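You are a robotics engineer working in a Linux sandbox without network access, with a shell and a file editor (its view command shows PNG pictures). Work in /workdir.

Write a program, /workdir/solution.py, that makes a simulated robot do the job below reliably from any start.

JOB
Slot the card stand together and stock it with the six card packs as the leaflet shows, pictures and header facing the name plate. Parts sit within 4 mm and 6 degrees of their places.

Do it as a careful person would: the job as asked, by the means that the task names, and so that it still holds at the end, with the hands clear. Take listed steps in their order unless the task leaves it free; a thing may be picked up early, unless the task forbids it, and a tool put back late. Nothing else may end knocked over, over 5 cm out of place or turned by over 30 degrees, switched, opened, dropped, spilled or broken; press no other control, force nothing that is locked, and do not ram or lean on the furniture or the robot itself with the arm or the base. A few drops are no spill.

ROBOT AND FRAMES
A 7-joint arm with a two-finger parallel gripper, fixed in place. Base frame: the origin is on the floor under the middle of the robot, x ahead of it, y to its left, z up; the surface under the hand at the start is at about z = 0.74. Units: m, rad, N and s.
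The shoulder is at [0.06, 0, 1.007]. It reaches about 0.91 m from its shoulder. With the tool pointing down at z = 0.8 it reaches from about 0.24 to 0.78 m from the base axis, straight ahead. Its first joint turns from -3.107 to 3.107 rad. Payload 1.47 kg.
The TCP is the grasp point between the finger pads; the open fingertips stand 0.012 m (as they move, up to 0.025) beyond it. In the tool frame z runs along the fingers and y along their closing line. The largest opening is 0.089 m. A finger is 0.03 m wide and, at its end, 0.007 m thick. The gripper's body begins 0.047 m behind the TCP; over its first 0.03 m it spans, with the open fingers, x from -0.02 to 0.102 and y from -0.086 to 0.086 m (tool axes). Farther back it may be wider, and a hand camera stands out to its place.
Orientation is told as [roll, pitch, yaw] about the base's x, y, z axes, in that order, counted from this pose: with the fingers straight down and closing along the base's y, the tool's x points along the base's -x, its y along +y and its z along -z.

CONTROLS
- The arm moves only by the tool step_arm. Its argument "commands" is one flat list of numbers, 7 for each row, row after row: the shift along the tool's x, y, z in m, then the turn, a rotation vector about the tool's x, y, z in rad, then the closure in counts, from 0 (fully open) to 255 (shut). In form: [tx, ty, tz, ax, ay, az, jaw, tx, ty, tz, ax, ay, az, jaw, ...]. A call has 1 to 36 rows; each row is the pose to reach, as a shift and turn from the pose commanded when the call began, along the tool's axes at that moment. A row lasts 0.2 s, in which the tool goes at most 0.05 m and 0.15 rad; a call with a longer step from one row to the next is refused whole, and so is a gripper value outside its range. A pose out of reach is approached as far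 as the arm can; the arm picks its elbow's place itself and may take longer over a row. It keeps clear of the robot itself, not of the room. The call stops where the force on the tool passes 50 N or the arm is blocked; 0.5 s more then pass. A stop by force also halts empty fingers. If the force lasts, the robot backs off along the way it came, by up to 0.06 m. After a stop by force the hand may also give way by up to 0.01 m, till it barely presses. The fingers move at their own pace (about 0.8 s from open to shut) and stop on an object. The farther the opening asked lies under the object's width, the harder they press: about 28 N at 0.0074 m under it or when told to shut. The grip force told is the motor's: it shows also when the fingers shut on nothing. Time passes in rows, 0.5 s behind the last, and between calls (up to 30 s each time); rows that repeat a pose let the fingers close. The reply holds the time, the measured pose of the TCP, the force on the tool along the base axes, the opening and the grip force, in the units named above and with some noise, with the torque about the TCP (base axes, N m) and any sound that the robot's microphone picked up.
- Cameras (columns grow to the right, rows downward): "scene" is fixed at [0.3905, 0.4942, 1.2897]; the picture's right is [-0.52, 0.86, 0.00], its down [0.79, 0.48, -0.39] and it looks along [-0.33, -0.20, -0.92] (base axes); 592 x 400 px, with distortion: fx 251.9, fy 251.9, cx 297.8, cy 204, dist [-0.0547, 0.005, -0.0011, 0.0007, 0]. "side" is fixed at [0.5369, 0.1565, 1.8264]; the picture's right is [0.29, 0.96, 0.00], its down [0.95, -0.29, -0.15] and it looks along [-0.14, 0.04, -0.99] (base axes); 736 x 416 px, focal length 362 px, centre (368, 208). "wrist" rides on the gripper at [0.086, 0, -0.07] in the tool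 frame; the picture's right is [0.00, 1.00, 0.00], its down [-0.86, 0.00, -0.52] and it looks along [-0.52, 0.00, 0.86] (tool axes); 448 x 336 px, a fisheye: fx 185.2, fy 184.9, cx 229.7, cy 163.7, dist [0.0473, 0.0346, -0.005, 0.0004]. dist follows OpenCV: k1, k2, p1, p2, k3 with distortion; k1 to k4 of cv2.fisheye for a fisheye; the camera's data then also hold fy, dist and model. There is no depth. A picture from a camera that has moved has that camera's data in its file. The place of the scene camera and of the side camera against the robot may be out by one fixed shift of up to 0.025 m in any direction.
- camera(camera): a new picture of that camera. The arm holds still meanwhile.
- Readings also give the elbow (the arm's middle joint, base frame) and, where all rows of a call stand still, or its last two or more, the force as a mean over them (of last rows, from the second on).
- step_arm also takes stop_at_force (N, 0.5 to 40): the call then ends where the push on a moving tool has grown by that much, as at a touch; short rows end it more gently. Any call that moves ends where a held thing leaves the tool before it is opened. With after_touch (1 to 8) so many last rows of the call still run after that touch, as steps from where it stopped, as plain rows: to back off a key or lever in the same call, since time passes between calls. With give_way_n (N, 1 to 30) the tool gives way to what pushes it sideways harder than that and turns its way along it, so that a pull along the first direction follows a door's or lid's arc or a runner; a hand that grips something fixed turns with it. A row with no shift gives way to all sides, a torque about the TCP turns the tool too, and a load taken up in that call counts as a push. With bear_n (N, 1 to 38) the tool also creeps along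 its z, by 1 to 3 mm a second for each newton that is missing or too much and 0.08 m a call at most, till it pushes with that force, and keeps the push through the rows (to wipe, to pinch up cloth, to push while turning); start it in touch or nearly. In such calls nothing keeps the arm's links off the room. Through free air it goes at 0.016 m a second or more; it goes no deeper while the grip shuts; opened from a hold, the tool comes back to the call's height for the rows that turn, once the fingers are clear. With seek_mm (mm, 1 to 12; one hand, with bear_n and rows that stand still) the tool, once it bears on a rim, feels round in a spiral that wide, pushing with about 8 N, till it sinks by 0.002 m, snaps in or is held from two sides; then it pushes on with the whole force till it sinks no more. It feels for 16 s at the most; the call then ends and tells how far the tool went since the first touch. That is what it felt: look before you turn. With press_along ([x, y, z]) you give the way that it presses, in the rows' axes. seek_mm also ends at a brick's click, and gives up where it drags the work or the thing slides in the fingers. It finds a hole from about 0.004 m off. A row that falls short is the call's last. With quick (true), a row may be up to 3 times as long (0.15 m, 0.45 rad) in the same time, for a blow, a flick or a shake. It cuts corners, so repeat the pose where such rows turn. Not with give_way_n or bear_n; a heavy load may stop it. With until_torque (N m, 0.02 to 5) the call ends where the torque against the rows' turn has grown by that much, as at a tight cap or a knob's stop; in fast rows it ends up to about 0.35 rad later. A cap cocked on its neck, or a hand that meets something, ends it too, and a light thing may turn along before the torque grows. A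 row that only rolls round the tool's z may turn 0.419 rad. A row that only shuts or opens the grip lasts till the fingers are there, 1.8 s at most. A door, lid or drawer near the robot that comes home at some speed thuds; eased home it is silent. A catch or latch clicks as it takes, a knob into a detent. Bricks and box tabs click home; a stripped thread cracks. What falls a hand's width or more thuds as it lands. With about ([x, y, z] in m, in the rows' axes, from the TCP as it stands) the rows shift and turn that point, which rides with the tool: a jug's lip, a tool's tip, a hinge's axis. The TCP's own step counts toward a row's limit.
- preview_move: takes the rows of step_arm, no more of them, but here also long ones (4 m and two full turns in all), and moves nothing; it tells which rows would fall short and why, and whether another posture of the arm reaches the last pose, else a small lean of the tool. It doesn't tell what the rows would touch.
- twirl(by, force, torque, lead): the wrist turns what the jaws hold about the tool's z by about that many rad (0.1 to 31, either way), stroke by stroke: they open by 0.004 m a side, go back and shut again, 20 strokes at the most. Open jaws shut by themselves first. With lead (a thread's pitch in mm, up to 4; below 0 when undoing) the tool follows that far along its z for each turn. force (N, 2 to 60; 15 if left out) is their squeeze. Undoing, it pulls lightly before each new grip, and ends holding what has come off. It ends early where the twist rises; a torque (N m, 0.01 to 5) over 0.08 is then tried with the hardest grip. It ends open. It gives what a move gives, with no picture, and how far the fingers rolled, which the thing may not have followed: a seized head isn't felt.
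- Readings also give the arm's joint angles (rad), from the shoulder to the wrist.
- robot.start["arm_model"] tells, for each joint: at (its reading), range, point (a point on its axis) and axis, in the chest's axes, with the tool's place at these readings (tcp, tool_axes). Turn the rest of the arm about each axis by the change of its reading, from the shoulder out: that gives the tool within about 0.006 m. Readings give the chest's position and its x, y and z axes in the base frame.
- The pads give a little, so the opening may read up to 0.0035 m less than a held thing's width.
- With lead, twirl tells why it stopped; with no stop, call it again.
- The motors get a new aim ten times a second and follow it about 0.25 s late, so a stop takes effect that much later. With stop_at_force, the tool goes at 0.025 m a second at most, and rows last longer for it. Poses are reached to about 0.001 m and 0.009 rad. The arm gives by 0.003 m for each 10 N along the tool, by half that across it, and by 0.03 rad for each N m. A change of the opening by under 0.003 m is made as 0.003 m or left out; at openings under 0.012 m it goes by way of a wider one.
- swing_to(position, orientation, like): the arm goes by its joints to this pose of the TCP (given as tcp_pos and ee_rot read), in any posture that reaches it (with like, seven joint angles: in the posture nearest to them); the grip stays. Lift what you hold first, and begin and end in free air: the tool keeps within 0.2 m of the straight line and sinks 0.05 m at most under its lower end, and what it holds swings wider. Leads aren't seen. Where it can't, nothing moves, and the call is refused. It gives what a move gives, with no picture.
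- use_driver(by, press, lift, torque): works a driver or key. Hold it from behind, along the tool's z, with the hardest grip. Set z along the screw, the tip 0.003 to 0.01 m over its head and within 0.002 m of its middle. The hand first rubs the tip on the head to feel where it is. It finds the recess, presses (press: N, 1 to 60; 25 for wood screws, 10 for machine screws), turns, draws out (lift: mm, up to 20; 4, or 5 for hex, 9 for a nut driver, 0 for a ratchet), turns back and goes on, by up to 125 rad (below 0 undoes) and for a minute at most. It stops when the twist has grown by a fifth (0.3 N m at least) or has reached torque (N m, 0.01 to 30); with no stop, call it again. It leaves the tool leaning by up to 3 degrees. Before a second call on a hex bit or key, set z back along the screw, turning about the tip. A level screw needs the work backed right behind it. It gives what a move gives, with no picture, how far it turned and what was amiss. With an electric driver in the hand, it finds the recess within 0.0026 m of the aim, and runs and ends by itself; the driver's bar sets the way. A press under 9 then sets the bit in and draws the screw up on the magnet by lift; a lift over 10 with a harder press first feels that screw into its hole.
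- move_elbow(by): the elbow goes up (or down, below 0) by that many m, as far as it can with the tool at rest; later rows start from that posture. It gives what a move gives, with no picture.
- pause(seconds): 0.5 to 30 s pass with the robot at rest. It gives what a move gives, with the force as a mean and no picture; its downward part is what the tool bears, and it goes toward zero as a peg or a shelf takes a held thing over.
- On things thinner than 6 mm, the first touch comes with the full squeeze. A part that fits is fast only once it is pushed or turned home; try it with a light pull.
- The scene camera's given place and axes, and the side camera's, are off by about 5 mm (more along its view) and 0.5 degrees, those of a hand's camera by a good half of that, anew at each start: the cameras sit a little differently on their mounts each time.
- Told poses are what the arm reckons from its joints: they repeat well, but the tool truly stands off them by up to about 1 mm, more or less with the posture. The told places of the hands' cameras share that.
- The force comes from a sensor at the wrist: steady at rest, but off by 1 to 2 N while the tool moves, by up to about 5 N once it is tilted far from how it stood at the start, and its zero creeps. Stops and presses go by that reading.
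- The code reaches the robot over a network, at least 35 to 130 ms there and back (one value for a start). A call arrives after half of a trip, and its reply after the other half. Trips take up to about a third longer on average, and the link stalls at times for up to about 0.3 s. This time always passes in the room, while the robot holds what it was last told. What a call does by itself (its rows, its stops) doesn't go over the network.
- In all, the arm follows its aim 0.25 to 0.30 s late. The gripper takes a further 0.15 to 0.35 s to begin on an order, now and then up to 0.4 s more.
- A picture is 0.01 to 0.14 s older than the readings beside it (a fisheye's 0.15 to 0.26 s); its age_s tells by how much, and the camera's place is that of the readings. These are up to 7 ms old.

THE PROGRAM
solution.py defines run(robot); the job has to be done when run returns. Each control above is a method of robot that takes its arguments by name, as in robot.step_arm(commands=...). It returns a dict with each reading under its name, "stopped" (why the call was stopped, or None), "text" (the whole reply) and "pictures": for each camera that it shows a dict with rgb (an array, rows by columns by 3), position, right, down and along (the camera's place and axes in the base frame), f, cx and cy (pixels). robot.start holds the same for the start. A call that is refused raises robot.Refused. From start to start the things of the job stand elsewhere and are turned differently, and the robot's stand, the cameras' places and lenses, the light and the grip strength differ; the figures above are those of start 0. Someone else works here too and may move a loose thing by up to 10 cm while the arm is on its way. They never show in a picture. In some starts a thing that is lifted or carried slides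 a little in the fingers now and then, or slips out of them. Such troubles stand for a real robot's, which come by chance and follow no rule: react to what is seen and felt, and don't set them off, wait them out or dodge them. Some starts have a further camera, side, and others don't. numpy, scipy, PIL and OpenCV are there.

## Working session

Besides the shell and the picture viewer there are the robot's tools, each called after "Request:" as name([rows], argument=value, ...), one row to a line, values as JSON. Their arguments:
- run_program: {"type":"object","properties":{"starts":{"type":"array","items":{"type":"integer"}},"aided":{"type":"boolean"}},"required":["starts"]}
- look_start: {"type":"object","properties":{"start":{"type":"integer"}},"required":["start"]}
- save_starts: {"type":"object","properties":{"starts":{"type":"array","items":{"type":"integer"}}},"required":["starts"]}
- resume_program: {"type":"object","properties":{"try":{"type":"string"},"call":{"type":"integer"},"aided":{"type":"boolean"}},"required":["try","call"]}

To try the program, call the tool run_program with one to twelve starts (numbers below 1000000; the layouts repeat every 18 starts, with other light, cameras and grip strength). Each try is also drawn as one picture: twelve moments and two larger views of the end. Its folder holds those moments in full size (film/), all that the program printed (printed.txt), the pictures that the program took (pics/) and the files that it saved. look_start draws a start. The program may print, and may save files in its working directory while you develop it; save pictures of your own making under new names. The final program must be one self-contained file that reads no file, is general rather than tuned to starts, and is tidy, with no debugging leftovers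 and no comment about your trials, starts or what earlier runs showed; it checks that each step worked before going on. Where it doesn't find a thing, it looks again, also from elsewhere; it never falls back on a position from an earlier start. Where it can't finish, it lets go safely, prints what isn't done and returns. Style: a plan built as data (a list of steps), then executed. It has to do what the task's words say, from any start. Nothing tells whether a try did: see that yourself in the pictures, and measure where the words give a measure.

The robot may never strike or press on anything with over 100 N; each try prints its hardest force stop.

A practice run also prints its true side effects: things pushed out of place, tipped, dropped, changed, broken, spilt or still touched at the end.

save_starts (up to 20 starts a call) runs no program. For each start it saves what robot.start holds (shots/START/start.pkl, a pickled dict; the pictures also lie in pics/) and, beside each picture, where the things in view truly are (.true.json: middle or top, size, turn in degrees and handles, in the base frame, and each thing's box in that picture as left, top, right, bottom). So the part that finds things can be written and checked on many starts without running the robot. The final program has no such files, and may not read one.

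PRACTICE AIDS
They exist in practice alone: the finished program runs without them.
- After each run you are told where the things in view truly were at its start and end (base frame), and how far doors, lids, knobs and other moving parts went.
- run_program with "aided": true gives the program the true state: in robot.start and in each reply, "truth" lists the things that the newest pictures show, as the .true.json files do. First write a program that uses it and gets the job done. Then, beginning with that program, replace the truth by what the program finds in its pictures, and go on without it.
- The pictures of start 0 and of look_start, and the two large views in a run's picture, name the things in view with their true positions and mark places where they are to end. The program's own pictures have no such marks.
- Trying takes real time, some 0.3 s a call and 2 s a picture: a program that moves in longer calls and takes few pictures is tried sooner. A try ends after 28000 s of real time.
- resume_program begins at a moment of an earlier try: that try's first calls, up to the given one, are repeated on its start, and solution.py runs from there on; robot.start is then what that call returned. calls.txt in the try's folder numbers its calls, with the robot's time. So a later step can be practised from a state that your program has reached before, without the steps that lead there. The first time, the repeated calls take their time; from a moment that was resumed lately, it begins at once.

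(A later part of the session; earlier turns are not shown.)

```bash
cd /workdir && cat src/e_room.py src/f_grips.py
```

```text
# ---------------------------------------------------------------- room for the hand

class Room:
    """The boxes that the hand has to keep clear of."""

    def __init__(self, bodies):
        self.bodies = bodies
        self.axes = np.array([body.pose[:3, :3] for body in bodies for _ in body.shape.boxes])
        self.middles = np.concatenate([apply(body.pose, body.shape.boxes[:, 0]) for body in bodies])
        self.halves = np.concatenate([body.shape.boxes[:, 1] for body in bodies])

    def gap(self, pose, boxes, enough=0.03):
        """The least distance between these boxes and the room; below zero where they overlap."""
        spans = self.middles - apply(pose, boxes[:, 0])[:, None]
        outside = np.maximum(np.abs(np.einsum("nmj,mjk->nmk", spans, self.axes)) - self.halves, 0)
        radii = np.linalg.norm(boxes[:, 1], axis=1)[:, None]
        mine, theirs = np.nonzero(np.linalg.norm(outside, axis=2) - radii < enough)
        if not len(mine):
            return enough
        other = np.einsum("ji,pjk->pki", pose[:3, :3], self.axes[theirs])
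        own = np.broadcast_to(np.eye(3), other.shape)
        axes = np.concatenate([own, other, np.cross(own[:, :, None], other[:, None]).reshape(-1, 9, 3)], axis=1)
        length = np.linalg.norm(axes, axis=2)
        distance = np.abs(np.einsum("paj,pj->pa", axes, spans[mine, theirs] @ pose[:3, :3]))
        distance -= np.einsum("paj,pj->pa", np.abs(axes), boxes[mine, 1])
        distance -= np.einsum("pak,pk->pa", np.abs(np.einsum("paj,pkj->pak", axes, other)), self.halves[theirs])
        return min(enough, np.where(length > 0.05, distance / (length + 1e-9), -1).max(1).min())

    def arm_gap(self, tool):
        """The same for the wrist and the forearm, less an allowance for the elbow's swing."""
        return min(self.gap(pose, boxes, 0.04) for pose, boxes in arm_links(tool)) - 0.01

    def over_mat(self, points, margin):
        """Whether all these points are over the mat, this far from its edges."""
        bench = next(body for body in self.bodies if body.shape is BENCH)
        return (np.abs(apply(inverse(bench.pose), points)[..., :2]) < MAT_SIZE / 2 - margin).all()


def to_polar(tool):
    """A tool pose as radius, bearing and height, its lean and its spin, the last two as the arm sees them."""
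    x, y, _ = tool[:3, 3] - SHOULDER
    bearing = np.arctan2(y, x)
    rotation = turn(Z, -bearing) @ tool @ DOWN
    axis = np.cross(Z, rotation[:3, 2])
    lean = unit(axis) * np.arctan2(np.linalg.norm(axis), rotation[2, 2])
    spin = wrap(yaw_of(turn(lean, -1) @ rotation) - np.pi)
    return np.array([np.hypot(x, y), bearing, tool[2, 3], lean[0], lean[1], spin])


def from_polar(polar):
    radius, bearing, height, lean_x, lean_y, spin = polar
    rotation = turn((lean_x, lean_y, 0), 1) @ turn(Z, spin + np.pi) @ DOWN
    return flat(SHOULDER[0], 0, height, bearing) @ shift(radius) @ rotation


def within_reach(polar, spare=0.01):
    """The pose, drawn in towards the shoulder as far as the arm needs."""
    polar = np.array(polar)
    while reach_left(from_polar(polar)) < spare and polar[0] > 0.3:
        polar[0] -= 0.003
    return from_polar(polar)


def line(start, end, stride=0.02):
    """Poses along the straight way from one pose to another."""
    distance, angle = apart(start, end)
    count = int(max(distance / stride, angle / (4 * stride))) + 1
    step = untwist(inverse(start) @ end)
    return [start @ twist(step * k / count) for k in range(1, count + 1)]


def strain(tools):
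    """How awkward poses are for the arm: leaning, stretched out, folded up or at the end of the wrist's turn."""
    spans = (tools[..., :3, 3] - SHOULDER) * (1, 1, 0)
    outward, across, along = unit(spans), tools[..., :3, 0], tools[..., :3, 2]
    lean = lean_of(tools)
    spin = np.abs(np.arctan2(np.cross(outward, across)[..., 2], (outward * across).sum(-1)))
    room_behind = np.linalg.norm(spans, axis=-1) - 0.35 * (outward * along).sum(-1)
    spare = reach_left(tools)
    cost = (lean / (45 * DEG)) ** 2 + 2 * np.clip(1 - spare / 0.015, 0, 1) + 2 * np.clip((spin / DEG - 160) / 12, 0, 1)
    cost = cost + 30 * np.clip(0.4 - room_behind, 0, None) * np.clip(lean / (20 * DEG), 0, 1) ** 2
    return np.where((lean > 66 * DEG) | (spare < MM) | (across[..., 2] < -0.6), np.inf, cost)


def vantage(eye, target, spins, squint=17 * DEG):
    """The easiest tool pose from which the camera looks from about this place at the target, past the fingers."""
    along = unit(np.subtract(target, eye))
    poses = []
    for spin in spins:
        inward = -turn(Z, np.arctan2(eye[1], eye[0] - SHOULDER[0]) + spin * DEG)[:3, 0]
        down = unit(inward - along * (inward @ along))
        wanted = frame(np.array([np.cross(down, along), down, along]).T, eye) @ turn(X, -squint) @ inverse(CAMERA)
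        pose = within_reach(to_polar(wanted), 0.015)
        poses.append((strain(pose) + 15 * apart(pose, wanted)[0] + abs(spin) / 300, spin, pose))
    return min(poses)[2]


def arch_over(start, end, height, spin_from, swerve=0.0):
    """Three legs: up to a height, across round the shoulder with a swerve outwards, and down.

    The wrist stays within its turn.
    """
    first, last = to_polar(start), to_polar(end)
    first[5] = spin_from
    spare = min(0.01, reach_left(start), reach_left(end)) - 1e-4
    corners = [first, first.copy(), last.copy(), last]
    corners[1][2], corners[2][2] = max(height, first[2]), max(height, last[2])
    legs = []
    for a, b, bow in zip(corners, corners[1:], np.outer((0, swerve, 0), np.eye(6)[0])):
        count = int(np.linalg.norm((b - a) * (1, 0.65, 1, 0.25, 0.25, 0.18) + 2 * bow) / 0.015 + 0.95)
        parts = np.linspace(0, 1, count + 1)[1:]
        legs.append([within_reach(a + (b - a) * part + bow * np.sin(np.pi * part), spare) for part in parts])
    return legs


def route(room, load, start, end, spin_from, floor):
    """The lowest way above a floor that keeps the load, boxes with their seats on the tool, clear of the room.

    It begins with a step aside if something hangs over the start. To carry a part lower, it may swerve over the mat.
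    """
    def gap(tool):
        return min(room.arm_gap(tool), *(room.gap(tool @ seat, boxes) for seat, boxes in load))

    needs = min(gap(start), 0.003) - 1.5 * MM, 0.025, min(gap(end), 0.003) - 1.5 * MM
    hang = max(tool[2, 3] - lowest(tool @ seat, boxes) for tool in (start, end) for seat, boxes in load)
    heights = np.arange(max(floor + hang, min(start[2, 3], end[2, 3])), 1.3, 0.015)
    swerves = (0, 0.05, -0.05, 0.1, -0.1) if len(load) > 1 else (0,)
    for aside in [0 * X, *(far * turn(Z, k * 45 * DEG)[:3, 0] for far in (0.012, 0.03) for k in range(8))]:
        first = line(start, shift(*aside) @ start, 0.006)
        for height, swerve in itertools.product(heights, swerves) if min(map(gap, first)) >= needs[0] else ():
            legs = arch_over(first[-1], end, height, spin_from, swerve)
            inland = not swerve or room.over_mat([pose[:3, 3] for pose in legs[1]], 0.06)
            if inland and all(gap(pose) >= needs[k] for k in (1, 0, 2) for pose in legs[k][::-1]):
                return first + legs[0], legs[1], legs[2]
    raise Trouble("there is no free way")


# ---------------------------------------------------------------- grips

PAD = np.array([(x, 0, z) for x in np.arange(-14.5, 15) for z in np.arange(-29.5, 0)]) * MM
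STAND_OFF = shift(z=-0.045)


def fingertips(axis, anchor, tilt, side):
    """The frame of fingertips at an anchor that close along an axis and lean about it."""
    closing = np.eye(3)[axis]
    along = turn(closing, tilt * DEG)[:3, :3] @ (-Z if axis < 2 else -Y)
    return frame(np.array([np.cross(side * closing, along), side * closing, along]).T, np.multiply(anchor, MM))


def grips(boxes, axis, anchor, tilts, depths, offsets=(0,), cost=0.0, copies=(np.eye(4),)):
    """Grips that close on boxes along an axis, leaning about that axis, with the tips a depth past an anchor.

    A grip is the tool's pose in the thing's frame, the width between the pads and a cost, which
    grows as the pads touch less of the boxes.
    """
    width, found = 2 * boxes[0, 1, axis], []
    for tilt, side, depth, offset in itertools.product(tilts, (1, -1), depths, offsets):
        tips = fingertips(axis, anchor, tilt, side) @ shift(offset * MM, 0, depth * MM)
        touching = PAD[within(boxes, apply(tips, PAD))]
        if len(touching) >= 45 and touching.std(0).sum() > 6 * MM:
            weakness = 25 / np.sqrt(len(touching)) + abs(offset) / 20
            found += [(copy @ tips @ shift(z=-fingertip(width)), width, cost + weakness) for copy in copies]
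    return found


def rim_grips(boxes, axis):
    """Grips on the faces of a board from all round its rim, for a part that has fallen."""
    middle, found = np.average(boxes[:, 0], axis=0, weights=boxes[:, 1].prod(1)), []
    for tilt, offset in itertools.product(range(0, 360, 15), range(-80, 81, 20)):
        ray = apply(fingertips(axis, middle / MM, tilt, 1), (offset * X + np.outer(np.arange(-120, 120), Z)) * MM)
        for rim in ray[within(boxes, ray)][:1]:
            found += grips(boxes, axis, rim / MM, (tilt,), (18,), cost=2 + np.linalg.norm(rim - middle) / 0.06)
    return found


def edge_grips(axis, anchor, width, down, depth=2):
    """Grips on the edges of a panel that lies flat. A corner of each pad comes down a depth past the anchor."""
    closing, found = np.eye(3)[axis], []
    for tilt, side in itertools.product((-55, -45, -35, -26, -12, 0, 12, 26, 35, 45, 55), (1, -1)):
        along = turn(closing, tilt * DEG)[:3, :3] @ down
        across = np.cross(side * closing, along)
        tips = frame(np.array([across, side * closing, along]).T,
                     (anchor + depth * down - 15.5 * across * np.sign(round(across @ down, 3))) * MM)
        found.append((tips @ shift(z=-fingertip(width * MM)), width * MM, 5))
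    return found


def panel_grips(shape, height):
    found = grips(shape.boxes, 1, (0, 0, height), range(-30, 31, 10), (14, 19)) + rim_grips(shape.boxes, 1)
    found += grips(shape.boxes, 1, (0, 0, height), (0,), (10,), cost=1)
    for x, down in itertools.product((-45, -15, 15, 45), (Y, -Y)):
        found += edge_grips(2, (x, 0, height / 2), height, down) if height * MM < FULL_OPENING else []
    return found


def side_grips(shape, inward):
    board = shape.boxes[shape.boxes[:, 0, 0] == 0]
    found = grips(board, 0, (0, 19, 110), (-10, 0, 10), (18,)) + rim_grips(board, 0)
    for (y, height), down in itertools.product(((-9, 76), (-26, 76), (-43, 42)), (X, -X)):
        found += edge_grips(2, (0, y, height / 2), height, down)
    for (middle, half), axis in itertools.product(shape.boxes[shape.boxes[:, 0, 0] != 0] / MM, (1, 2)):
        found += edge_grips(axis, middle, 2 * half[axis], -inward * X, 1.7)
    return found


TILTS = (-62, -55, -45, -35, -25, -15, 0, 15, 25, 35, 45, 55, 62)
GRIPS = {
    LEFT_SIDE: side_grips(LEFT_SIDE, 1),
    RIGHT_SIDE: side_grips(RIGHT_SIDE, -1),
    LOW_RAIL: panel_grips(LOW_RAIL, 38),
    TALL_RAIL: panel_grips(TALL_RAIL, 72),
    HEADER: panel_grips(HEADER, 125),
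    SHELF: (grips(SHELF.boxes[1:], 0, (0, 0, 53), TILTS, (4, 9, 15, 25), (-12, -6, 0, 6, 12))
            + grips(SHELF.boxes[1:], 0, (0, 0, 30), (-120, -90, -60, -45, 45, 60, 90, 120), (0, 8), cost=1)
            + grips(SHELF.boxes[1:], 1, (0, 0, 45), TILTS, (4, 10, 20), (-10, 0, 10))
            + rim_grips(SHELF.boxes, 1) + rim_grips(SHELF.boxes[:1], 2)),
    PACK: (grips(PACK.boxes, 0, (0, 0, 38), TILTS, (7, 12, 20), (-10, -5, 0, 5, 10), copies=QUARTERS)
           + grips(PACK.boxes, 0, (0, 0, 0), (-135, -120, -105, -90, -75, -60, -45, 45, 60, 75, 90, 105, 120, 135),
                   (-4, 0, 6), cost=1, copies=QUARTERS[:2])
           + grips(PACK.boxes, 1, (0, 0, 38), TILTS, (15, 28), (-15, 0, 15), copies=QUARTERS)),
}
GRIPS = {shape: [np.array(column) for column in zip(*rows)] for shape, rows in GRIPS.items()}


def opening(width, tight=False):
    """How wide the fingers open to take a thing of this width, or to let it go in a tight place."""
    return min(FULL_OPENING, width + (0.004 if tight and width > 0.012 else 0.012 if tight else 0.016))


class Spot:
    """A pose where a thing rests or is to rest, and what each grip costs there.

    way lists the offsets, in the base frame, by which the thing comes down to it;
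    back is the side from which the camera sees little of it.
    """

    def __init__(self, room, shape, pose, way=(0.03 * Z,), taking=False, back=np.zeros(3)):
        self.room, self.shape, self.pose, self.way, self.taking = room, shape, pose, way, taking
        self.itself = Room([Body("", shape, pose)])
        self.tools = pose @ GRIPS[shape][0]
        passes = np.array([self.tools, shift(*way[0]) @ self.tools, self.tools @ STAND_OFF])
        self.guess = strain(passes).max(0) + np.maximum(self.tools[:, :3, 0] @ back, 0)
        self.face_down = shape is PACK and pose[2, 1] > 0.7
        self.known = {}

    def cost(self, grip):
        if grip not in self.known:
            self.known[grip] = self.guess[grip] + self.tightness(grip)
        return self.known[grip]

    def tightness(self, grip):
        """What it costs that the hand has little room here; infinite if it has none."""
        tool, width = self.tools[grip], GRIPS[self.shape][1][grip]
        hand = hand_boxes(opening(width) if self.taking else max(width, opening(0.005, True)))
        if self.itself.gap(tool, hand_boxes(opening(width, True))) < 1.5 * MM:
            return np.inf
        least = np.inf
        for pose in [tool, *line(tool, tool @ STAND_OFF, 0.016), *(shift(*offset) @ tool for offset in self.way)]:
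            least = min(least, self.room.gap(pose, hand, 0.008))
            if least < (1.5 if self.taking else 0.4) * MM:
                return np.inf
        if min(self.room.arm_gap(tool), self.room.arm_gap(tool @ STAND_OFF)) < 0.003:
            return np.inf
        return 3 * (1 - least / 0.008) ** 2


def best_grip(start, goals):
    """The cheapest grip that suits a spot and one of the goals: its cost, its number and that goal."""
    guesses = GRIPS[start.shape][2] + start.guess + np.array([goal.guess for goal in goals])
    best = (np.inf, None, None)
    for k, grip in zip(*np.unravel_index(np.argsort(guesses, axis=None), guesses.shape)):
        if guesses[k, grip] >= best[0]:
            break
        if np.isfinite(start.cost(grip)):
            cost = GRIPS[start.shape][2][grip] + start.cost(grip) + goals[k].cost(grip)
            if cost < best[0]:
                best = (cost, grip, goals[k])
    return best


def mat_stops(room, shape, bench):
    """Free places on the mat to set a thing down for a new grip: a spot to put it on and one to take it from."""
    probe = np.array([box((-25, 25), (-25, 25), (12, 100))])
    places = [bench @ shift(x, y) for x in np.arange(-0.34, 0.35, 0.015) for y in np.arange(-0.24, 0.15, 0.015)]
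    loose = Room([body for body in room.bodies if body.shape is not BENCH])

    def merit(place):
        radius = np.linalg.norm((place[:3, 3] - SHOULDER)[:2])
        return loose.gap(place, probe, 0.06) - 0.35 * max(0, abs(radius - 0.56) - 0.08) - 0.01 * abs(radius - 0.56)

    def free(pose):
        return room.over_mat(apply(pose, shape.points[::20]), 0.005) and loose.gap(pose, shape.boxes) > 0.015

    places, stops = sorted(places, key=merit, reverse=True)[:250], []
    for rest, yaw in itertools.product(RESTS[shape], range(0, 360, 30)):
        chosen = []
        for pose in (place @ turn(Z, yaw * DEG) @ rest for place in places):
            if all(np.linalg.norm((pose - other)[:3, 3]) > 0.07 for other in chosen) and free(pose):
                chosen.append(pose)
            if len(chosen) == 4:
                break
        stops += [(Spot(room, shape, pose), Spot(room, shape, pose, taking=True)) for pose in chosen]
    return stops


def fixture_stops(room, shape, fixture):
    """The same on top of the plinth, or for a panel in the free slots of the rack, upright or on its end."""
    others = Room([body for body in room.bodies if body is not fixture])
    if fixture.shape is PLINTH:
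        seats = [flat(x, 0, 0, yaw * DEG) @ rest
                 for x in (-0.03, 0.03) for yaw in range(0, 360, 20) for rest in RESTS[shape]]
    else:
        seats = [shift(*slot[:3, 3]) @ flip @ stance
                 for _, slot in RACK_SLOTS for flip in FLIPS for stance in STANCES.get(shape, ())]
    return [(Spot(room, shape, pose, (0.022 * Z,)), Spot(room, shape, pose, taking=True))
            for pose in (fixture.pose @ seat for seat in seats) if others.gap(pose, shape.boxes) > 0.005]


def plan_grip(start, goals, stops, direct=True):
    """The first grip and goal of the cheapest way to one of the goals, with as few stopovers as will do.

    A pack that lies face down has to show its picture first.
    """
    best = best_grip(start, goals) if direct and not start.face_down else (np.inf, None, None)
    if best[0] < 7.5:
        return best[1:]
    stops, onward = stops(), {goal: 0.0 for goal in goals}
    for further in range(4):
        last, onward = onward, {}
        for put, take in stops:
            if put not in last and (further or not put.face_down):
                cost, _, goal = best_grip(take, list(last))
                if goal:
                    onward[put] = last[goal] + cost
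        ways = [(cost + onward[put], grip, put) for put in onward for cost, grip, _ in [best_grip(start, [put])]]
        best = min([best, *ways], key=lambda way: way[0])
        if best[2] or not onward:
            break
    return best[1:]


def pushes(room, body):
    """Pushes that slide a part into the open, best first: its new spot, and where the shut fingers begin and end."""
    boxes, hand, itself = body.shape.boxes, hand_boxes(0.004), Room([body])
    middle, height = apply(body.pose, body.shape.points.mean(0)), max(lowest(body.pose, boxes), MAT) + 2.5 * MM
    tools = [turn(Z, yaw * DEG) @ turn(Y, lean * DEG) @ turn(Z, spin * DEG) @ DOWN
             for lean in (0, 15, 30) for yaw in range(0, 360, 30) for spin in range(0, 360 if lean else 1, 90)]
    tools = sorted((shift(*middle[:2], height - lowest(tool, hand)) @ tool for tool in tools), key=strain)

    def slides(way):
        gaps = [room.gap(shift(*way * part + 0.003 * Z) @ body.pose, boxes, 0.002) for part in np.linspace(0, 1, 8)]
        return room.over_mat(middle + way, 0.06) and min(gaps) > gaps[0] - MM

    def free(tool):
        return np.isfinite(strain(tool)) and min(room.gap(tool, hand, 0.003), room.arm_gap(tool)) > 2 * MM

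    ways = filter(slides, (far * turn(Z, yaw * DEG)[:3, 0] for far in (0.05, 0.1) for yaw in range(0, 360, 20)))
    spots = [Spot(room, body.shape, shift(*way) @ body.pose, taking=True) for way in ways]
    for spot in sorted(spots, key=lambda spot: best_grip(spot, [spot])[0]):
        way = (spot.pose - body.pose)[:3, 3]
        for tool in tools if best_grip(spot, [spot])[2] else ():
            behind = (shift(*-far * unit(way)) @ tool for far in np.arange(0, 0.4, 0.004))
            first = next(pose for pose in behind if itself.gap(pose, hand) > 0.006)
            last = shift(*way + 0.008 * unit(way)) @ first
            if all(map(free, [shift(z=0.04) @ first, first, *line(first, last)])):
                yield spot, first, last
                break
```

```bash
cd /workdir && cat t54.py t43.py t40.py t61.py; grep -n "" runs/029_start74/calls.txt | awk '$0 ~ /49[0-9]\.|48[5-9]\./' | cut -c1-260 | head -20
```

```text
import glob,re
from dev import *
for f in sorted(glob.glob('runs/02[0-9]*/detail.txt')):
    Ls=open(f).read().split('\n')
    for i,l in enumerate(Ls):
        if 'slipped out' in l:
            name=re.search(r'fingers (.*) z',l); nm=name[1] if name else '?'
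            r=next((x for x in Ls[i:i+25] if f'find {nm} True' in x),None)
            tt=next(x for x in Ls[i::-1] if ' take ' in x); dt=int(re.search(r't(\d+)',l)[1])-int(re.search(r' t(\d+)',tt)[1])
            o=''
            if r:
                v=np.array(r[r.rindex('[')+1:r.rindex(']')].split(),float); R=Rotation.from_rotvec(v[3:]*DEG).as_matrix(); o=f'z{v[2]:.0f} up {R[2].round(2)}'
            print(f.split('/')[1],nm,l.split()[-1],f'+{dt}s',o)
from t40 import *
from t34 import solve
from collections import Counter
def why(sp,g):
    tool,width=sp.tools[g],GRIPS[sp.shape][1][g]
    if not np.isfinite(sp.guess[g]): return 'strain'
    if sp.itself.gap(tool,hand_boxes(opening(width,True)))<.0015: return 'self'
    hand=hand_boxes(opening(width) if sp.taking else max(width,opening(.005,True)))
    for pose in [tool,*(tool@shift(z=-b) for b in (.012,.025,.045)),*(shift(*w)@tool for w in sp.way)]:
        for o in sp.room.bodies:
            if Room([o]).gap(pose,hand,.008)<(.0015 if sp.taking else .0004): return o.name
    return 'ok' if np.isfinite(sp.cost(g)) else 'arm'
if __name__=='__main__':
  for n,i in eval(sys.argv[1]):
    w=state(n,i,'after'); st=next(s for s in FITTINGS if s not in w.placed)
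    b=[b for b in w.things if b.name==st.part and b.parent is None][0]; sp=w.start(b); W=GRIPS[b.shape][1]
    print(n,st.part,'tilt',np.arccos(abs(b.pose[2,:3]).max())/DEG)
    for width in np.unique(W): print('  w',round(width*1000),dict(Counter(why(sp,g) for g in np.flatnonzero(W==width))))
    print(solve(w,st))
from data import *
def state(n,i,key='before'):
    L=log(n); w=Worker.__new__(Worker); w.things=bodies_of(L[i],key); w.bench=w.things[0]; w.rack=[b for b in w.things if b.name=='rack'][0]; w.plinth=[b for b in w.things if b.name=='plinth'][0]; w.placed={}; w.missing=[]; w.held=None; w.failed=[]
    for s,b in zip(L[i][key],w.things):
        if s['parent']=='rack': b.put(b.pose,w.rack)
    for st in FITTINGS:
        for s,b in zip(L[i][key],w.things):
            if s['placed'] and b.name==st.part and w.in_place(st,b,.01,.2): w.placed[st]=b; b.put(b.pose,w.plinth)
    return w
if __name__=='__main__':
  for n,i in (('021_start28',19),):
    w=state(n,i); st=next(s for s in FITTINGS if s not in w.placed); print(st.part)
    for b in w.things:
        if b.name==st.part and b not in w.placed.values():
            sp=w.start(b); G=w.goals(st,sp.room); c,g,goal=best_grip(sp,G); print(c,g)
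            for g in range(0,28):
                print(g,GRIPS[b.shape][2][g].round(1),sp.guess[g].round(1),round(sp.tightness(g),1),[(x.guess[g].round(1),round(x.tightness(g),1)) for x in G]) if g in(12,13,14,15) else 0
# carry heights (bottom of the load over the mat, mm) for shelves and packs
from t34 import *
import inspect
H=[]
for i in eval(sys.argv[1]):
    w=setup(i,6); out=[]; t=time.time()
    for st in FITTINGS[6:]:
        opts=[]
        for b in w.things:
            if b.name==st.part and b not in w.placed.values():
                s=w.start(b); opts.append((*best_grip(s,w.goals(st,s.room)),b))
        c,g,goal,b=min(opts,key=lambda o:o[0])
        if goal:
            G=GRIPS[b.shape][0][g]; s0=shift(z=.018)@b.pose@G; end=shift(*goal.way[0])@goal.tools[g]
            legs=route(w.room(b),[(np.eye(4),hand_boxes(GRIPS[b.shape][1][g])),(inverse(G),b.shape.boxes)],s0,end,to_polar(s0)[5],MAT+.085)
            h=[lowest(p@inverse(G),b.shape.boxes)-MAT for p in legs[1]]; y=min(apply(inverse(w.bench.pose),p[:3,3])[1] for p in legs[1]); out.append(f'{np.mean(h)*1000:3.0f}/{max(h)*1000:3.0f}({y*1000:.0f})'); H.append((np.mean(h),max(h)))
        else: out.append('-')
        b.put(w.place(st),w.plinth); w.placed[st]=b
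    print(i,' '.join(out),f'{time.time()-t:.0f}s',flush=True)
print(np.mean(H,0))
222:222 485.2 s step_arm
223:223 485.3 s camera
224:224 486.7 s step_arm
225:225 488.5 s step_arm
226:226 490.0 s step_arm
227:227 490.1 s camera
228:228 491.6 s step_arm
229:229 493.9 s step_arm
230:230 495.3 s step_arm
231:231 498.2 s step_arm
232:232 499.8 s step_arm
586:586 1485.4 s step_arm
587:587 1485.4 s camera
588:588 1488.3 s step_arm
589:589 1488.4 s camera
590:590 1490.7 s step_arm
591:591 1490.8 s camera
592:592 1498.7 s step_arm
```

```bash
cd /workdir && cat src/i_eyes.py src/g_arm.py src/b_parts.py
```

```text
# ---------------------------------------------------------------- keeping track of the bench

SWAY = give(1.2, 1.2, 0.8, 0.1, 0.1, 0.1)
MOUNTING = give(2, 2, 3, 0.3, 0.3, 0.3)
SEATED = give(0.7, 0.7, 0.4, 0.7, 0.7, 0.5)
STANDING = give(0.4, 0.4, 0, 0, 0, 0.2)
TOLERANCE = 3.2 * MM, 5 * DEG

# Where the camera goes to survey the bench, and what it looks at, in the bench's frame.
VIEWS = (((0.15, -0.22, 0.36), (0.17, -0.18, 0)), ((0.38, -0.25, 0.34), (0.33, -0.15, 0)),
         ((0.43, -0.02, 0.34), (0.33, -0.07, 0)), ((0.15, 0.04, 0.34), (0.22, -0.03, 0)),
         ((-0.12, 0.0, 0.36), (-0.12, -0.06, 0)), ((-0.31, -0.19, 0.36), (-0.24, -0.14, 0)))


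def looseness(body):
    """How far a thing at rest may be from where it is thought to be."""
    return SEATED if body.parent else leeway(body, 1.5, 1.5 if settled(body) is None else 0.3)


class Watcher:
    """Moves the hand and its camera about, and keeps a picture of the bench in mind."""

    def __init__(self, robot):
        self.arm = Arm(robot)
        self.mount = Body("camera", None, CAMERA)
        self.things, self.missing, self.placed = [], [], {}
        self.bench = self.rack = self.plinth = self.white = self.held = None
        self.rounds = itertools.cycle(((-100, 0, 100), (-70, 30, 130), (-130, -30, 70)))

    def room(self, *without):
        return Room([body for body in self.things if body not in without])

    def loose(self):
        return [body for body in self.things if body.shape in GRIPS and body.parent is None]

    def movable(self):
        """The things that may move by themselves: not the bench, nor the parts that later ones have built in."""
        built_in = [body for body in list(self.placed.values())[:-1] if body.shape is not PACK]
        return [body for body in self.things[2:] if body not in built_in]

    def go(self, pose, speed=0.14, floor=MAT + 0.085):
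        """Takes the hand, with what it holds, over everything to a pose."""
        arm = self.arm
        load = [(np.eye(4), hand_boxes(round(arm.width, 3)))]
        arm.correct(arm.told)
        if self.held:
            load.append((self.held.local, self.held.shape.boxes))
        else:
            arm.unwind()
        up, across, down = route(self.room(self.held), load, arm.aim, pose, arm.spin, floor)
        if lean_of(pose) > 30 * DEG and down:
            arm.follow([arm.aim, *up, *across], speed)
            arm.raise_elbow()
            up = across = []
        arm.follow([*up, *across, *down, pose], speed)
        arm.raise_elbow()

    def spread(self, width):
        """Sets the opening, after lifting the hand as far as that needs."""
        room, arm = self.room(), self.arm
        lifts = [shift(z=height) @ arm.aim for height in np.arange(0, 0.1, 0.01)]
        clear = next((pose for pose in lifts if room.gap(pose, hand_boxes(width)) > 0.003), lifts[0])
        if clear is not lifts[0]:
            arm.move(clear)
        arm.open_to(width)

    def look(self):
        picture = self.arm.look(self.mount)
        if self.held:
            self.held.parent = picture.hand
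        return picture

    def measure(self, free):
        """Takes a picture, places the hand by all that it shows, and fits what is free."""
        picture = self.look()
        found = fit([picture], self.things[2:], self.things, {picture.hand: SWAY, **free})
        self.arm.correct(picture.hand.pose)
        return picture, found

    def views(self, sights):
        """Pictures from these places, or from as little higher as leaves the hand room."""
        pictures, room = [], self.room()
        for eye, target, spins in sights:
            for pose in (vantage(eye + lift * Z, target, spins) for lift in np.arange(0, 0.16, 0.02)):
                if min(room.gap(pose, hand_boxes(0.004)), room.arm_gap(pose)) > 0.027:
                    self.go(pose, floor=MAT + 0.17)
                    pictures.append(self.look())
                    break
        return pictures

    def circle(self, target, spins=(-100, 0, 100)):
        """Pictures of a place from several sides."""
        bearing = np.arctan2(target[1], target[0] - SHOULDER[0])
        return self.views((target + 0.27 * Z + 0.11 * turn(Z, bearing + spin * DEG)[:3, 0], target, (spin,))
                          for spin in sorted(spins, reverse=bool(self.arm.spin > 0)))

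    def tour(self, spins=range(-150, 151, 30)):
        """Pictures of the whole bench."""
        return self.views((*apply(self.bench.pose, view), spins) for view in VIEWS)

    def find_bench(self):
        """Looks down from high up till it has seen the whole mat. Gives the last picture."""
        blue, bearing = blue_ground(self.look()), to_polar(self.arm.aim)[1]
        for swing in (0, 0, 25, -25, 60, -60, 100, -100):
            if blue.sum() > 300:
                bearing = np.arctan2(*(GROUND[blue].mean(0) - SHOULDER)[1::-1])
            eye = apply(flat(SHOULDER[0], 0, 1.2, np.clip(bearing + swing * DEG, -2.6, 2.6)), 0.44 * X)
            pose = vantage(eye, eye - Z, (0,), 0)
            self.arm.follow(sum(arch_over(self.arm.aim, pose, 1.09, self.arm.spin), []), 0.16)
            picture = self.look()
            blue |= blue_ground(picture)
            pose = mat_frame(GROUND[blue]) if blue.sum() > 2000 else None
            if pose is not None:
                self.bench = Body("bench", BENCH, pose)
                self.things = [self.bench, Body("leaflet", LEAFLET, pose @ LEAFLET_PLACE)]
                return picture
        raise Trouble("the mat is nowhere to be seen")

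    def calibrate(self, pictures):
        """Fits mat, leaflet and the camera's mount together, from several guesses of how deep the camera sits."""
        bench, leaflet = self.things
        guess, fits = bench.pose, []
        for depth in (-11, -6, -1, 4, 9):
            bench.local, leaflet.local, self.mount.local = guess, guess @ LEAFLET_PLACE, CAMERA @ shift(z=depth * MM)
            for size in (6, 3):
                free = {bench: give(size, size, yaw=size / 6), leaflet: give(size, size, size / 3, 1, 0, size / 6),
                        self.mount: MOUNTING}
                found = fit(pictures, self.things, self.things, free)
            fits.append((sum(found.values())[0].sum(), depth, bench.local, leaflet.local, self.mount.local))
        bench.local, leaflet.local, self.mount.local = max(fits)[2:]

    def adjust(self, pictures, mount=False):
        """Fits all things, and the hand in each picture, to these pictures."""
        free = {self.mount: MOUNTING} if mount else {}
        free.update({picture.hand: 0.6 * SWAY for picture in pictures})
        free.update({body: looseness(body) for body in self.movable()})
        return fit(pictures, self.things[2:], self.things, free)

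    def lose(self, body):
        """Notes that a thing, with what rides on it, is not where it was."""
        self.missing.append([body] + [other for other in self.things if body in other.chain()[1:]])
        self.things = [other for other in self.things if other not in self.missing[-1]]

    def hints(self, body):
        """Where a lost thing is likely to be: where it was, and the slots and places that take it."""
        poses = [body.pose] if body.pose[2, 3] else []
        if poses and body.shape in GRIPS:
            poses += [self.rack.pose @ slot for name, slot in RACK_SLOTS if name == body.name]
            poses += [self.place(step) for step in FITTINGS if step.part == body.name]
        return poses

    def place(self, step):
        return self.plinth.pose @ shift(*np.multiply(step.place, MM))

    def in_place(self, step, body, distance, angle):
        middle = shift(*body.shape.boxes[:, 0].mean(0))
        errors = [apart(self.place(step) @ flip @ middle, body.pose @ middle) for flip in FLIPS[:1 + step.reversible]]
        return np.less(errors, (distance, angle)).all(1).any()

    def read(self, pictures, body):
        """Sets a pack's pose right by its print. Tells whether it had been wrong."""
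        change = true_turn(pictures, body, self.things) if body.shape is PACK else None
        if change is not None:
            body.local = body.local @ change
        return change is not None

    def locate(self, pictures):
        """Searches these pictures for what is missing, for as long as that finds more."""
        found = []
        while self.missing:
            sights, count = [Sight(picture, self.white, self.things) for picture in pictures], len(found)
            for family in list(self.missing):
                body, before = family[0], family[0].pose
                if find(sights, family, self.things, self.hints(body)):
                    self.missing.remove(family)
                    self.things += family
                    found.append((body, before))
                    for sight, member in itertools.product(sights, family):
                        sight.cover(member.name, member.pose, member.shape.boxes)
                else:
                    body.put(before)
            if len(found) == count:
                break
        for body, before in found:
            pose = settled(body)
            body.put(body.pose if pose is None else pose)
            if body.shape is PACK:
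                body.put(max(body.pose @ QUARTERS, key=lambda pose: pose[:3, 2] @ before[:3, 2]))
                self.read(pictures, body)

    def search(self, pictures, *targets):
        """Locates what is missing. While something is not found, looks round the targets, then over the whole bench."""
        self.locate(pictures)
        further = [functools.partial(self.circle, target, (-150, -50, 50, 150)) for target in targets]
        for more in further + [functools.partial(self.tour, spins) for spins in ((-30, 0, 30), (-120, 120))]:
            if self.missing:
                pictures = pictures + more()
                self.locate(pictures)
        return pictures

    def survey(self):
        """Finds the bench, then the rack with its panels and the plinth, then the shelves and the packs."""
        self.arm.open_to(0.004)
        pictures = [self.find_bench(), *self.tour()]
        self.white = white_of(pictures)
        self.calibrate(pictures)
        self.rack, self.plinth = Body("rack", RACK, np.eye(4)), Body("plinth", PLINTH, np.eye(4))
        panels = [Body(name, SHAPES[name], slot, self.rack) for name, slot in RACK_SLOTS]
        self.missing = [[self.rack, *panels], [self.plinth]]
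        pictures = self.search(pictures)
        if self.missing:
            raise Trouble(f"the {self.missing[0][0].name} is nowhere to be seen")
        pictures += self.circle(self.plinth.pose[:3, 3])
        self.adjust(pictures, mount=True)
        self.missing = [[Body(step.part, SHAPES[step.part], np.eye(4))]
                        for step in FITTINGS[::-1] if SHAPES[step.part] in (SHELF, PACK)]
        self.adjust(self.search(pictures), mount=True)

    def take_stock(self, target):
        """Looks round a place, finds again what has moved, and notes which parts are still in the stand.

        The boards in the stand lie in shade: one counts as gone only if it is looked at, and then found elsewhere.
        """
        self.spread(0.004)
        pictures = self.circle(target, next(self.rounds))
        shaded = [body for body in self.placed.values() if body.shape is not PACK]
        for body, found in self.adjust(pictures).items():
            judged = body not in shaded or np.linalg.norm(body.pose[:3, 3] - target) < 0.02
            if judged and body in self.movable() and amiss(found, 0.6 if body in self.loose() else 0.45):
                self.lose(body)
        pictures = self.search(pictures, target)
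        for family in [family for family in self.missing if family[0] in shaded]:
            self.missing.remove(family)
            self.things += family
        self.adjust(pictures)
        for step, body in list(self.placed.items()):
            if body not in self.things or not self.in_place(step, body, 0.008, 10 * DEG):
                body.put(self.placed.pop(step).pose)
        for step, body in itertools.product(FITTINGS, self.loose()):
            if body.name == step.part and step not in self.placed and self.in_place(step, body, *TOLERANCE):
                self.placed[step] = body
        for body in self.placed.values():
            body.put(body.pose, self.plinth)
        return pictures


# ---------------------------------------------------------------- the arm

class Arm:
    """Moves the tool and keeps track of where it was told to be (aim) and where it is (tool)."""

    def __init__(self, robot):
        self.robot, self.reading = robot, robot.start
        self.jaw, self.holding, self.correction = 0.0, None, np.eye(4)
        self.aim = self.tool

    @property
    def told(self):
        return frame(Rotation.from_euler("xyz", self.reading["ee_rot"]).as_matrix(), self.reading["tcp_pos"]) @ DOWN

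    @property
    def tool(self):
        return self.correction @ self.told

    @property
    def width(self):
        return self.reading["width"]

    @property
    def spin(self):
        """The wrist's spin as in to_polar, but counted on past half a turn where the last joint is."""
        joint = -self.reading["joint angles"][6]
        return joint + wrap(to_polar(self.aim)[5] - joint)

    def correct(self, tool):
        """Takes note of where the tool truly is."""
        self.aim = tool @ inverse(self.tool) @ self.aim
        self.correction = tool @ inverse(self.told)

    def call(self, control, **arguments):
        try:
            return getattr(self.robot, control)(**arguments)
        except self.robot.Refused as refusal:
            raise Trouble(f"the robot refused: {refusal}") from refusal

    def send(self, poses, **options):
        """One call. Gives why it stopped, or None."""
        back = inverse(self.aim)
        rows = [float(value) for pose in poses for value in (*untwist(back @ pose), self.jaw)]
        self.reading = self.call("step_arm", commands=rows, **options)
        distance, angle = apart(self.tool, poses[-1])
        stopped = self.reading["stopped"] or ("it fell short" if distance > 0.005 or angle > 0.04 else None)
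        if not stopped:
            self.aim = poses[-1]
        elif "stop_at_force" in options:
            way = untwist(back @ poses[-1])
            self.aim = self.aim @ twist(way * ((back @ self.tool)[:3, 3] @ way[:3]) / (way[:3] @ way[:3]))
        if stopped and ("stop_at_force" not in options or apart(self.aim, self.tool)[0] > 0.003):
            self.aim = self.tool
        gone = "left the tool" in (stopped or "")
        if self.holding and (gone or self.width < max(self.holding - 0.002, self.holding / 2)):
            self.holding = None
            raise Trouble("the part slipped out of the fingers")
        return stopped

    def follow(self, poses, speed):
        """Goes through the poses, easing in and out, at most at this speed in m/s."""
        poses = [self.aim, *poses]
        steps = [untwist(inverse(a) @ b) for a, b in zip(poses, poses[1:])]
        marks = np.cumsum([0] + [max(np.linalg.norm(s[:3]), 0.2 * np.linalg.norm(s[3:]), 1e-6) for s in steps])
        stride, at, k, rows = 0.0, 0.0, 0, []
        while at < marks[-1]:
            stride = min(0.2 * speed, 0.028, stride + 0.006, 0.003 + np.sqrt(0.01 * (marks[-1] - at)))
            at = min(at + stride, marks[-1])
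            k = min(np.searchsorted(marks, at, "right"), len(steps)) - 1
            rows.append(poses[k] @ twist(steps[k] * (at - marks[k]) / (marks[k + 1] - marks[k])))
        rows.append(poses[-1])
        for first in range(0, len(rows), 36):
            stopped = self.send(rows[first:first + 36])
            if stopped:
                raise Trouble(f"a move stopped: {stopped}")
        self.aim = self.aim @ twist(0.3 * untwist(inverse(self.aim) @ self.tool))

    def move(self, pose, speed=0.06):
        self.follow([pose], speed)

    def feel(self, pose, force, speed=0.025):
        """Goes straight to the pose unless it meets this force; tells whether it did."""
        poses = line(self.aim, pose, 0.2 * speed)
        return any(self.send(poses[first:first + 36], stop_at_force=force) for first in range(0, len(poses), 36))

    def open_to(self, width):
        self.jaw, self.holding = float(np.clip(255 * (1 - width / FULL_OPENING), 0, 255)), None
        self.send([self.aim] * 2)

    def raise_elbow(self):
        if abs(self.reading["joint angles"][2]) > 0.5:
            self.reading = self.call("move_elbow", by=0.3)

    def unwind(self):
        """Swings back into the plain posture, high above the bench, if the shoulder has wound itself up."""
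        if abs(self.reading["joint angles"][2]) > 1.4:
            polar, spin = to_polar(self.aim), np.clip(self.spin, -2.5, 2.5)
            self.follow(arch_over(self.aim, self.aim, 1.1, self.spin)[0] or [self.aim], 0.14)
            pose = from_polar((0.45, polar[1], 1.12, 0, 0, spin))
            angles = Rotation.from_matrix((pose @ DOWN)[:3, :3]).as_euler("xyz")
            self.reading = self.call("swing_to", position=pose[:3, 3].tolist(), orientation=angles.tolist(),
                                     like=[float(polar[1]), -0.1, 0, 1.7, 0, 1.5, float(-spin)])
            self.correction, self.aim = np.eye(4), pose

    def look(self, mount):
        return Picture(self.call("camera", camera="wrist")["pictures"]["wrist"], mount, self.width)

# ---------------------------------------------------------------- the robot

SHOULDER = np.array([0.06, 0.0, 1.007])
DOWN = frame(np.diag([-1.0, 1.0, -1.0]))
CAMERA = shift(0.0863, 0, -0.0687) @ turn(Y, -31.18 * DEG) @ turn(Z, 90 * DEG)
FULL_OPENING = 0.0889


def fingertip(width):
    """How far the fingertips stand beyond the TCP at an opening."""
    return np.sqrt(0.055 ** 2 - (width / 2 - 0.009) ** 2) - 0.0299


@functools.lru_cache(maxsize=64)
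def hand_boxes(width):
    """The hand in the tool frame: each finger from its pad up, then body and wrist, and last the camera."""
    half, tip = width / 2 / MM, fingertip(width) / MM
    boxes = []
    for side in (1, -1):
        for wide, y, z in ((15.5, (0, 7), (39, 0)), (9, (7, 13.5), (39, 9.5)), (15.5, (0, 18), (52, 38)),
                           (13, (0, 35), (72, 51))):
            boxes.append(box((-wide, wide), (side * (half + y[0]), side * (half + y[1])), (tip - z[0], tip - z[1])))
        boxes.append(box((-8, 8), (side * 30, side * (52 + 0.78 * half)), (-85, -33 - 0.3 * half)))
    return np.array(boxes + [box((-27, 27), (-52, 52), (-90, -45)), box((-36, 36), (-52, 52), (-150, -90)),
                             box((-58, -30), (-22, 22), (-123, -81)), box((-52, 52), (-52, 52), (-290, -150)),
                             box((70, 113), (-14, 14), (-102, -62)), box((30, 80), (-7, 7), (-135, -88))])


def reach_left(tool):
    """How much farther the arm could stretch at this pose."""
    axis = tool[..., :3, 2]
    wrist = tool[..., :3, 3] - 0.247 * axis - SHOULDER
    return 0.6488 - np.hypot((wrist * axis).sum(-1), np.linalg.norm(np.cross(wrist, axis), axis=-1) - 0.076)


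WRIST_BOXES = np.array([box((-62, 125), (-70, 70), (-60, 55))])
FOREARM_BOXES = np.array([box((-330, 0), (-65, 65), (-62, 62))])
UPPER_ARM, FOREARM = 0.2977, 0.3512


def arm_links(tool):
    """Pose and boxes of the wrist and of the forearm, with the elbow up."""
    axis = tool[:3, 2]
    top = tool[:3, 3] - 0.247 * axis - SHOULDER
    outward = top
    for _ in range(3):
        across = unit(outward - axis * (outward @ axis))
        wrist = top - 0.076 * across
        span, sideways = np.linalg.norm(wrist), unit(np.cross(Z, wrist))
        bend = np.arccos(min(1, (FOREARM ** 2 + span ** 2 - UPPER_ARM ** 2) / (2 * FOREARM * span)))
        forearm, outward = (unit(wrist) * np.cos(a) + np.cross(sideways, unit(wrist)) * np.sin(a)
                            for a in (bend, bend + 0.22))
    return [(frame(np.array([across, np.cross(axis, across), axis]).T, SHOULDER + wrist), WRIST_BOXES),
            (frame(np.array([forearm, sideways, np.cross(forearm, sideways)]).T, SHOULDER + wrist), FOREARM_BOXES)]


# ---------------------------------------------------------------- the kit (mm)

TABLE, MAT = 0.740, 0.746
PLY = (-2.5, 2.5)
SLOT_ROWS = (-52.5, -17.5, 17.5, 52.5)
STEP_TOPS = (42, 76, 110, 144)


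def notch(middle, mouth, floor):
    """A slot with a chamfered mouth, as it is met going anticlockwise round a panel."""
    way = np.sign(floor - mouth)
    half = [(4.7, mouth), (3.2, mouth + 3 * way), (3.2, floor)]
    return [(middle - way * w, v) for w, v in half] + [(middle + way * w, v) for w, v in half[::-1]]


def side_shape(inward):
    outline = [(-65, 11.5), (-55, 11.5), (-55, 0), (55, 0), (55, 11.5), (65, 11.5)]
    boxes, edges = [box(PLY, (-55, 55), (0, 12))], []
    for row, top in zip(SLOT_ROWS[::-1], STEP_TOPS[::-1]):
        outline += [(min(row + 13.1, 65), top), *notch(row, top, top - 16), (max(row - 12.4, -65), top)]
        boxes.append(box(PLY, (row - 12.4, 65), (max(top - 34, 11.5), top)))
        if top > STEP_TOPS[0]:
            boxes.append(box(PLY, (row - 17, row), (top - 34, top - 17)))
            ledge = sorted((2.5 * inward, 9.5 * inward)), (row - 28.5, row - 6.5), (top - 64, top - 59)
            boxes.append(box(*ledge))
            edges += prism(oblong(*ledge[:2]), 2, ledge[2], lambda at: abs(at[0]) > 4 and at[2] > top - 60)
    return Shape(edges + prism(outline, 0, PLY), boxes)


def panel_shape(height, depth, arch=0):
    top = [(80 * np.cos(a), height + arch * np.sin(a)) for a in np.linspace(0, np.pi, 15)] if arch else []
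    outline = [(-98, 0), *notch(-85, 0, depth), *notch(85, 0, depth), (98, 0), (98, height), *top, (-98, height)]
    boxes = [box((-98, 98), PLY, (0, height))]
    boxes += [box((-x, x), PLY, (height, z - 0.3)) for x, z in top[1:7]]
    return Shape(prism([(z, x) for x, z in outline[::-1]], 1, PLY), boxes)


def block_shape(*blocks, marks=(), only=None):
    edges = [edge for x, y, z in blocks for edge in prism(oblong(x, y), 2, z, only)]
    return Shape(edges + list(marks), [box(*block) for block in blocks])


PLINTH = block_shape(((-105, 105), (-75, 75), (-18, 0)), only=lambda at: at[2] > -5 and at[1] > -70,
                     marks=[edge for x in (-85, 85) for edge in mark(oblong((x - 3.2, x + 3.2), (-56, 56)), 2, 0, 1)])
LEFT_SIDE, RIGHT_SIDE = side_shape(1), side_shape(-1)
LOW_RAIL, TALL_RAIL, HEADER = panel_shape(38, 12.5), panel_shape(72, 46.5), panel_shape(100, 46.5, arch=25)
SHELF = block_shape(((-81, 81), (-14.4, 14.4), (0, 4)), ((-2, 2), (-14.4, 14.4), (4, 53)))
PACK = block_shape(((-38, 38), (-10, 10), (-38, 38)), marks=mark(oblong((-30.5, 30.5), (-30.5, 30.5)), 1, -10, -1))
FRONT = PACK.normals[..., 1] < -0.5
PACK.across[FRONT] = 7.5 * MM * unit(PACK.across[FRONT])
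RACK = block_shape(((-60, 60), (-14, 264), (0, 18)), only=lambda at: at[2] > 10)
LEAFLET = block_shape(((-211, 211), (0, 303), (-4, 0)))

SHAPES = {"left side": LEFT_SIDE, "right side": RIGHT_SIDE, "low rail": LOW_RAIL, "tall rail": TALL_RAIL,
          "header": HEADER, "shelf": SHELF, "rose pack": PACK, "sunflower pack": PACK, "strawberry pack": PACK}

FIXTURES = PLINTH, RACK
PLYWOOD = LEFT_SIDE, RIGHT_SIDE, LOW_RAIL, TALL_RAIL, SHELF
QUARTERS = [turn(Y, k * 90 * DEG) for k in range(4)]
HALF_TURN = turn(Z, np.pi)
FLIPS = np.eye(4), HALF_TURN

# How a thing may be found on a level face.
LIES = {shape: [np.eye(4), *(turn(axis, angle * DEG) for axis in axes for angle in (-90, 90))] for shape, axes in (
    (PLINTH, ()), (RACK, ()), (PACK, [X]), (SHELF, [X]), (LOW_RAIL, [X]), (TALL_RAIL, [X]), (HEADER, [X]),
    (LEFT_SIDE, [Y]), (RIGHT_SIDE, [Y]))}

# How a part may be set down on the mat, best first.
RESTS = {shape: LIES[shape][1:] for shape in (LEFT_SIDE, RIGHT_SIDE, LOW_RAIL, TALL_RAIL, HEADER)}
RESTS.update({SHELF: LIES[SHELF], PACK: LIES[PACK] + QUARTERS[1:]})
RESTS = {shape: [shift(*-apply(lie, shape.points.mean(0))[:2], -lowest(lie, shape.boxes)) @ lie for lie in lies]
         for shape, lies in RESTS.items()}

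# How a panel can stand in a slot of the rack.
STANCES = {shape: [np.eye(4), *(shift(z=0.098) @ QUARTERS[k] @ shift(z=-height / 2) for k in (1, 3))]
           for shape, height in ((LOW_RAIL, 0.038), (TALL_RAIL, 0.072), (HEADER, 0.1))}
STANCES.update({shape: [turn(Z, -90 * DEG), turn(Z, -90 * DEG) @ shift(z=0.065) @ turn(X, -90 * DEG) @ shift(z=-0.072)]
                for shape in (LEFT_SIDE, RIGHT_SIDE)})

# The panels as they are packed, in the frame of the rack, whose origin lies on the mat under the first slot.
RACK_SLOTS = [(name, flat(0, y * MM, 0.006, yaw * DEG)) for name, y, yaw in (
    ("low rail", 0, 0), ("tall rail", 45, 0), ("tall rail", 90, 0),
    ("left side", 140, -90), ("right side", 195, -90), ("header", 250, 0))]

# The bench, in a frame on the middle of the mat: mat, table and the bounds of the working space.
BENCH = block_shape(((-389, 389), (-284, 284), (-6, 0)), ((-670, 620), (-300, 590), (-50, -6)),
                    ((650, 700), (-900, 900), (0, 900)), only=lambda at: at[2] > -1 and at[0] < 400)
MAT_SIZE = 2 * BENCH.boxes[0, 1, :2]
LEAFLET_PLACE = shift(0, 0.0843, 0.0036) @ turn(X, 60 * DEG)
```

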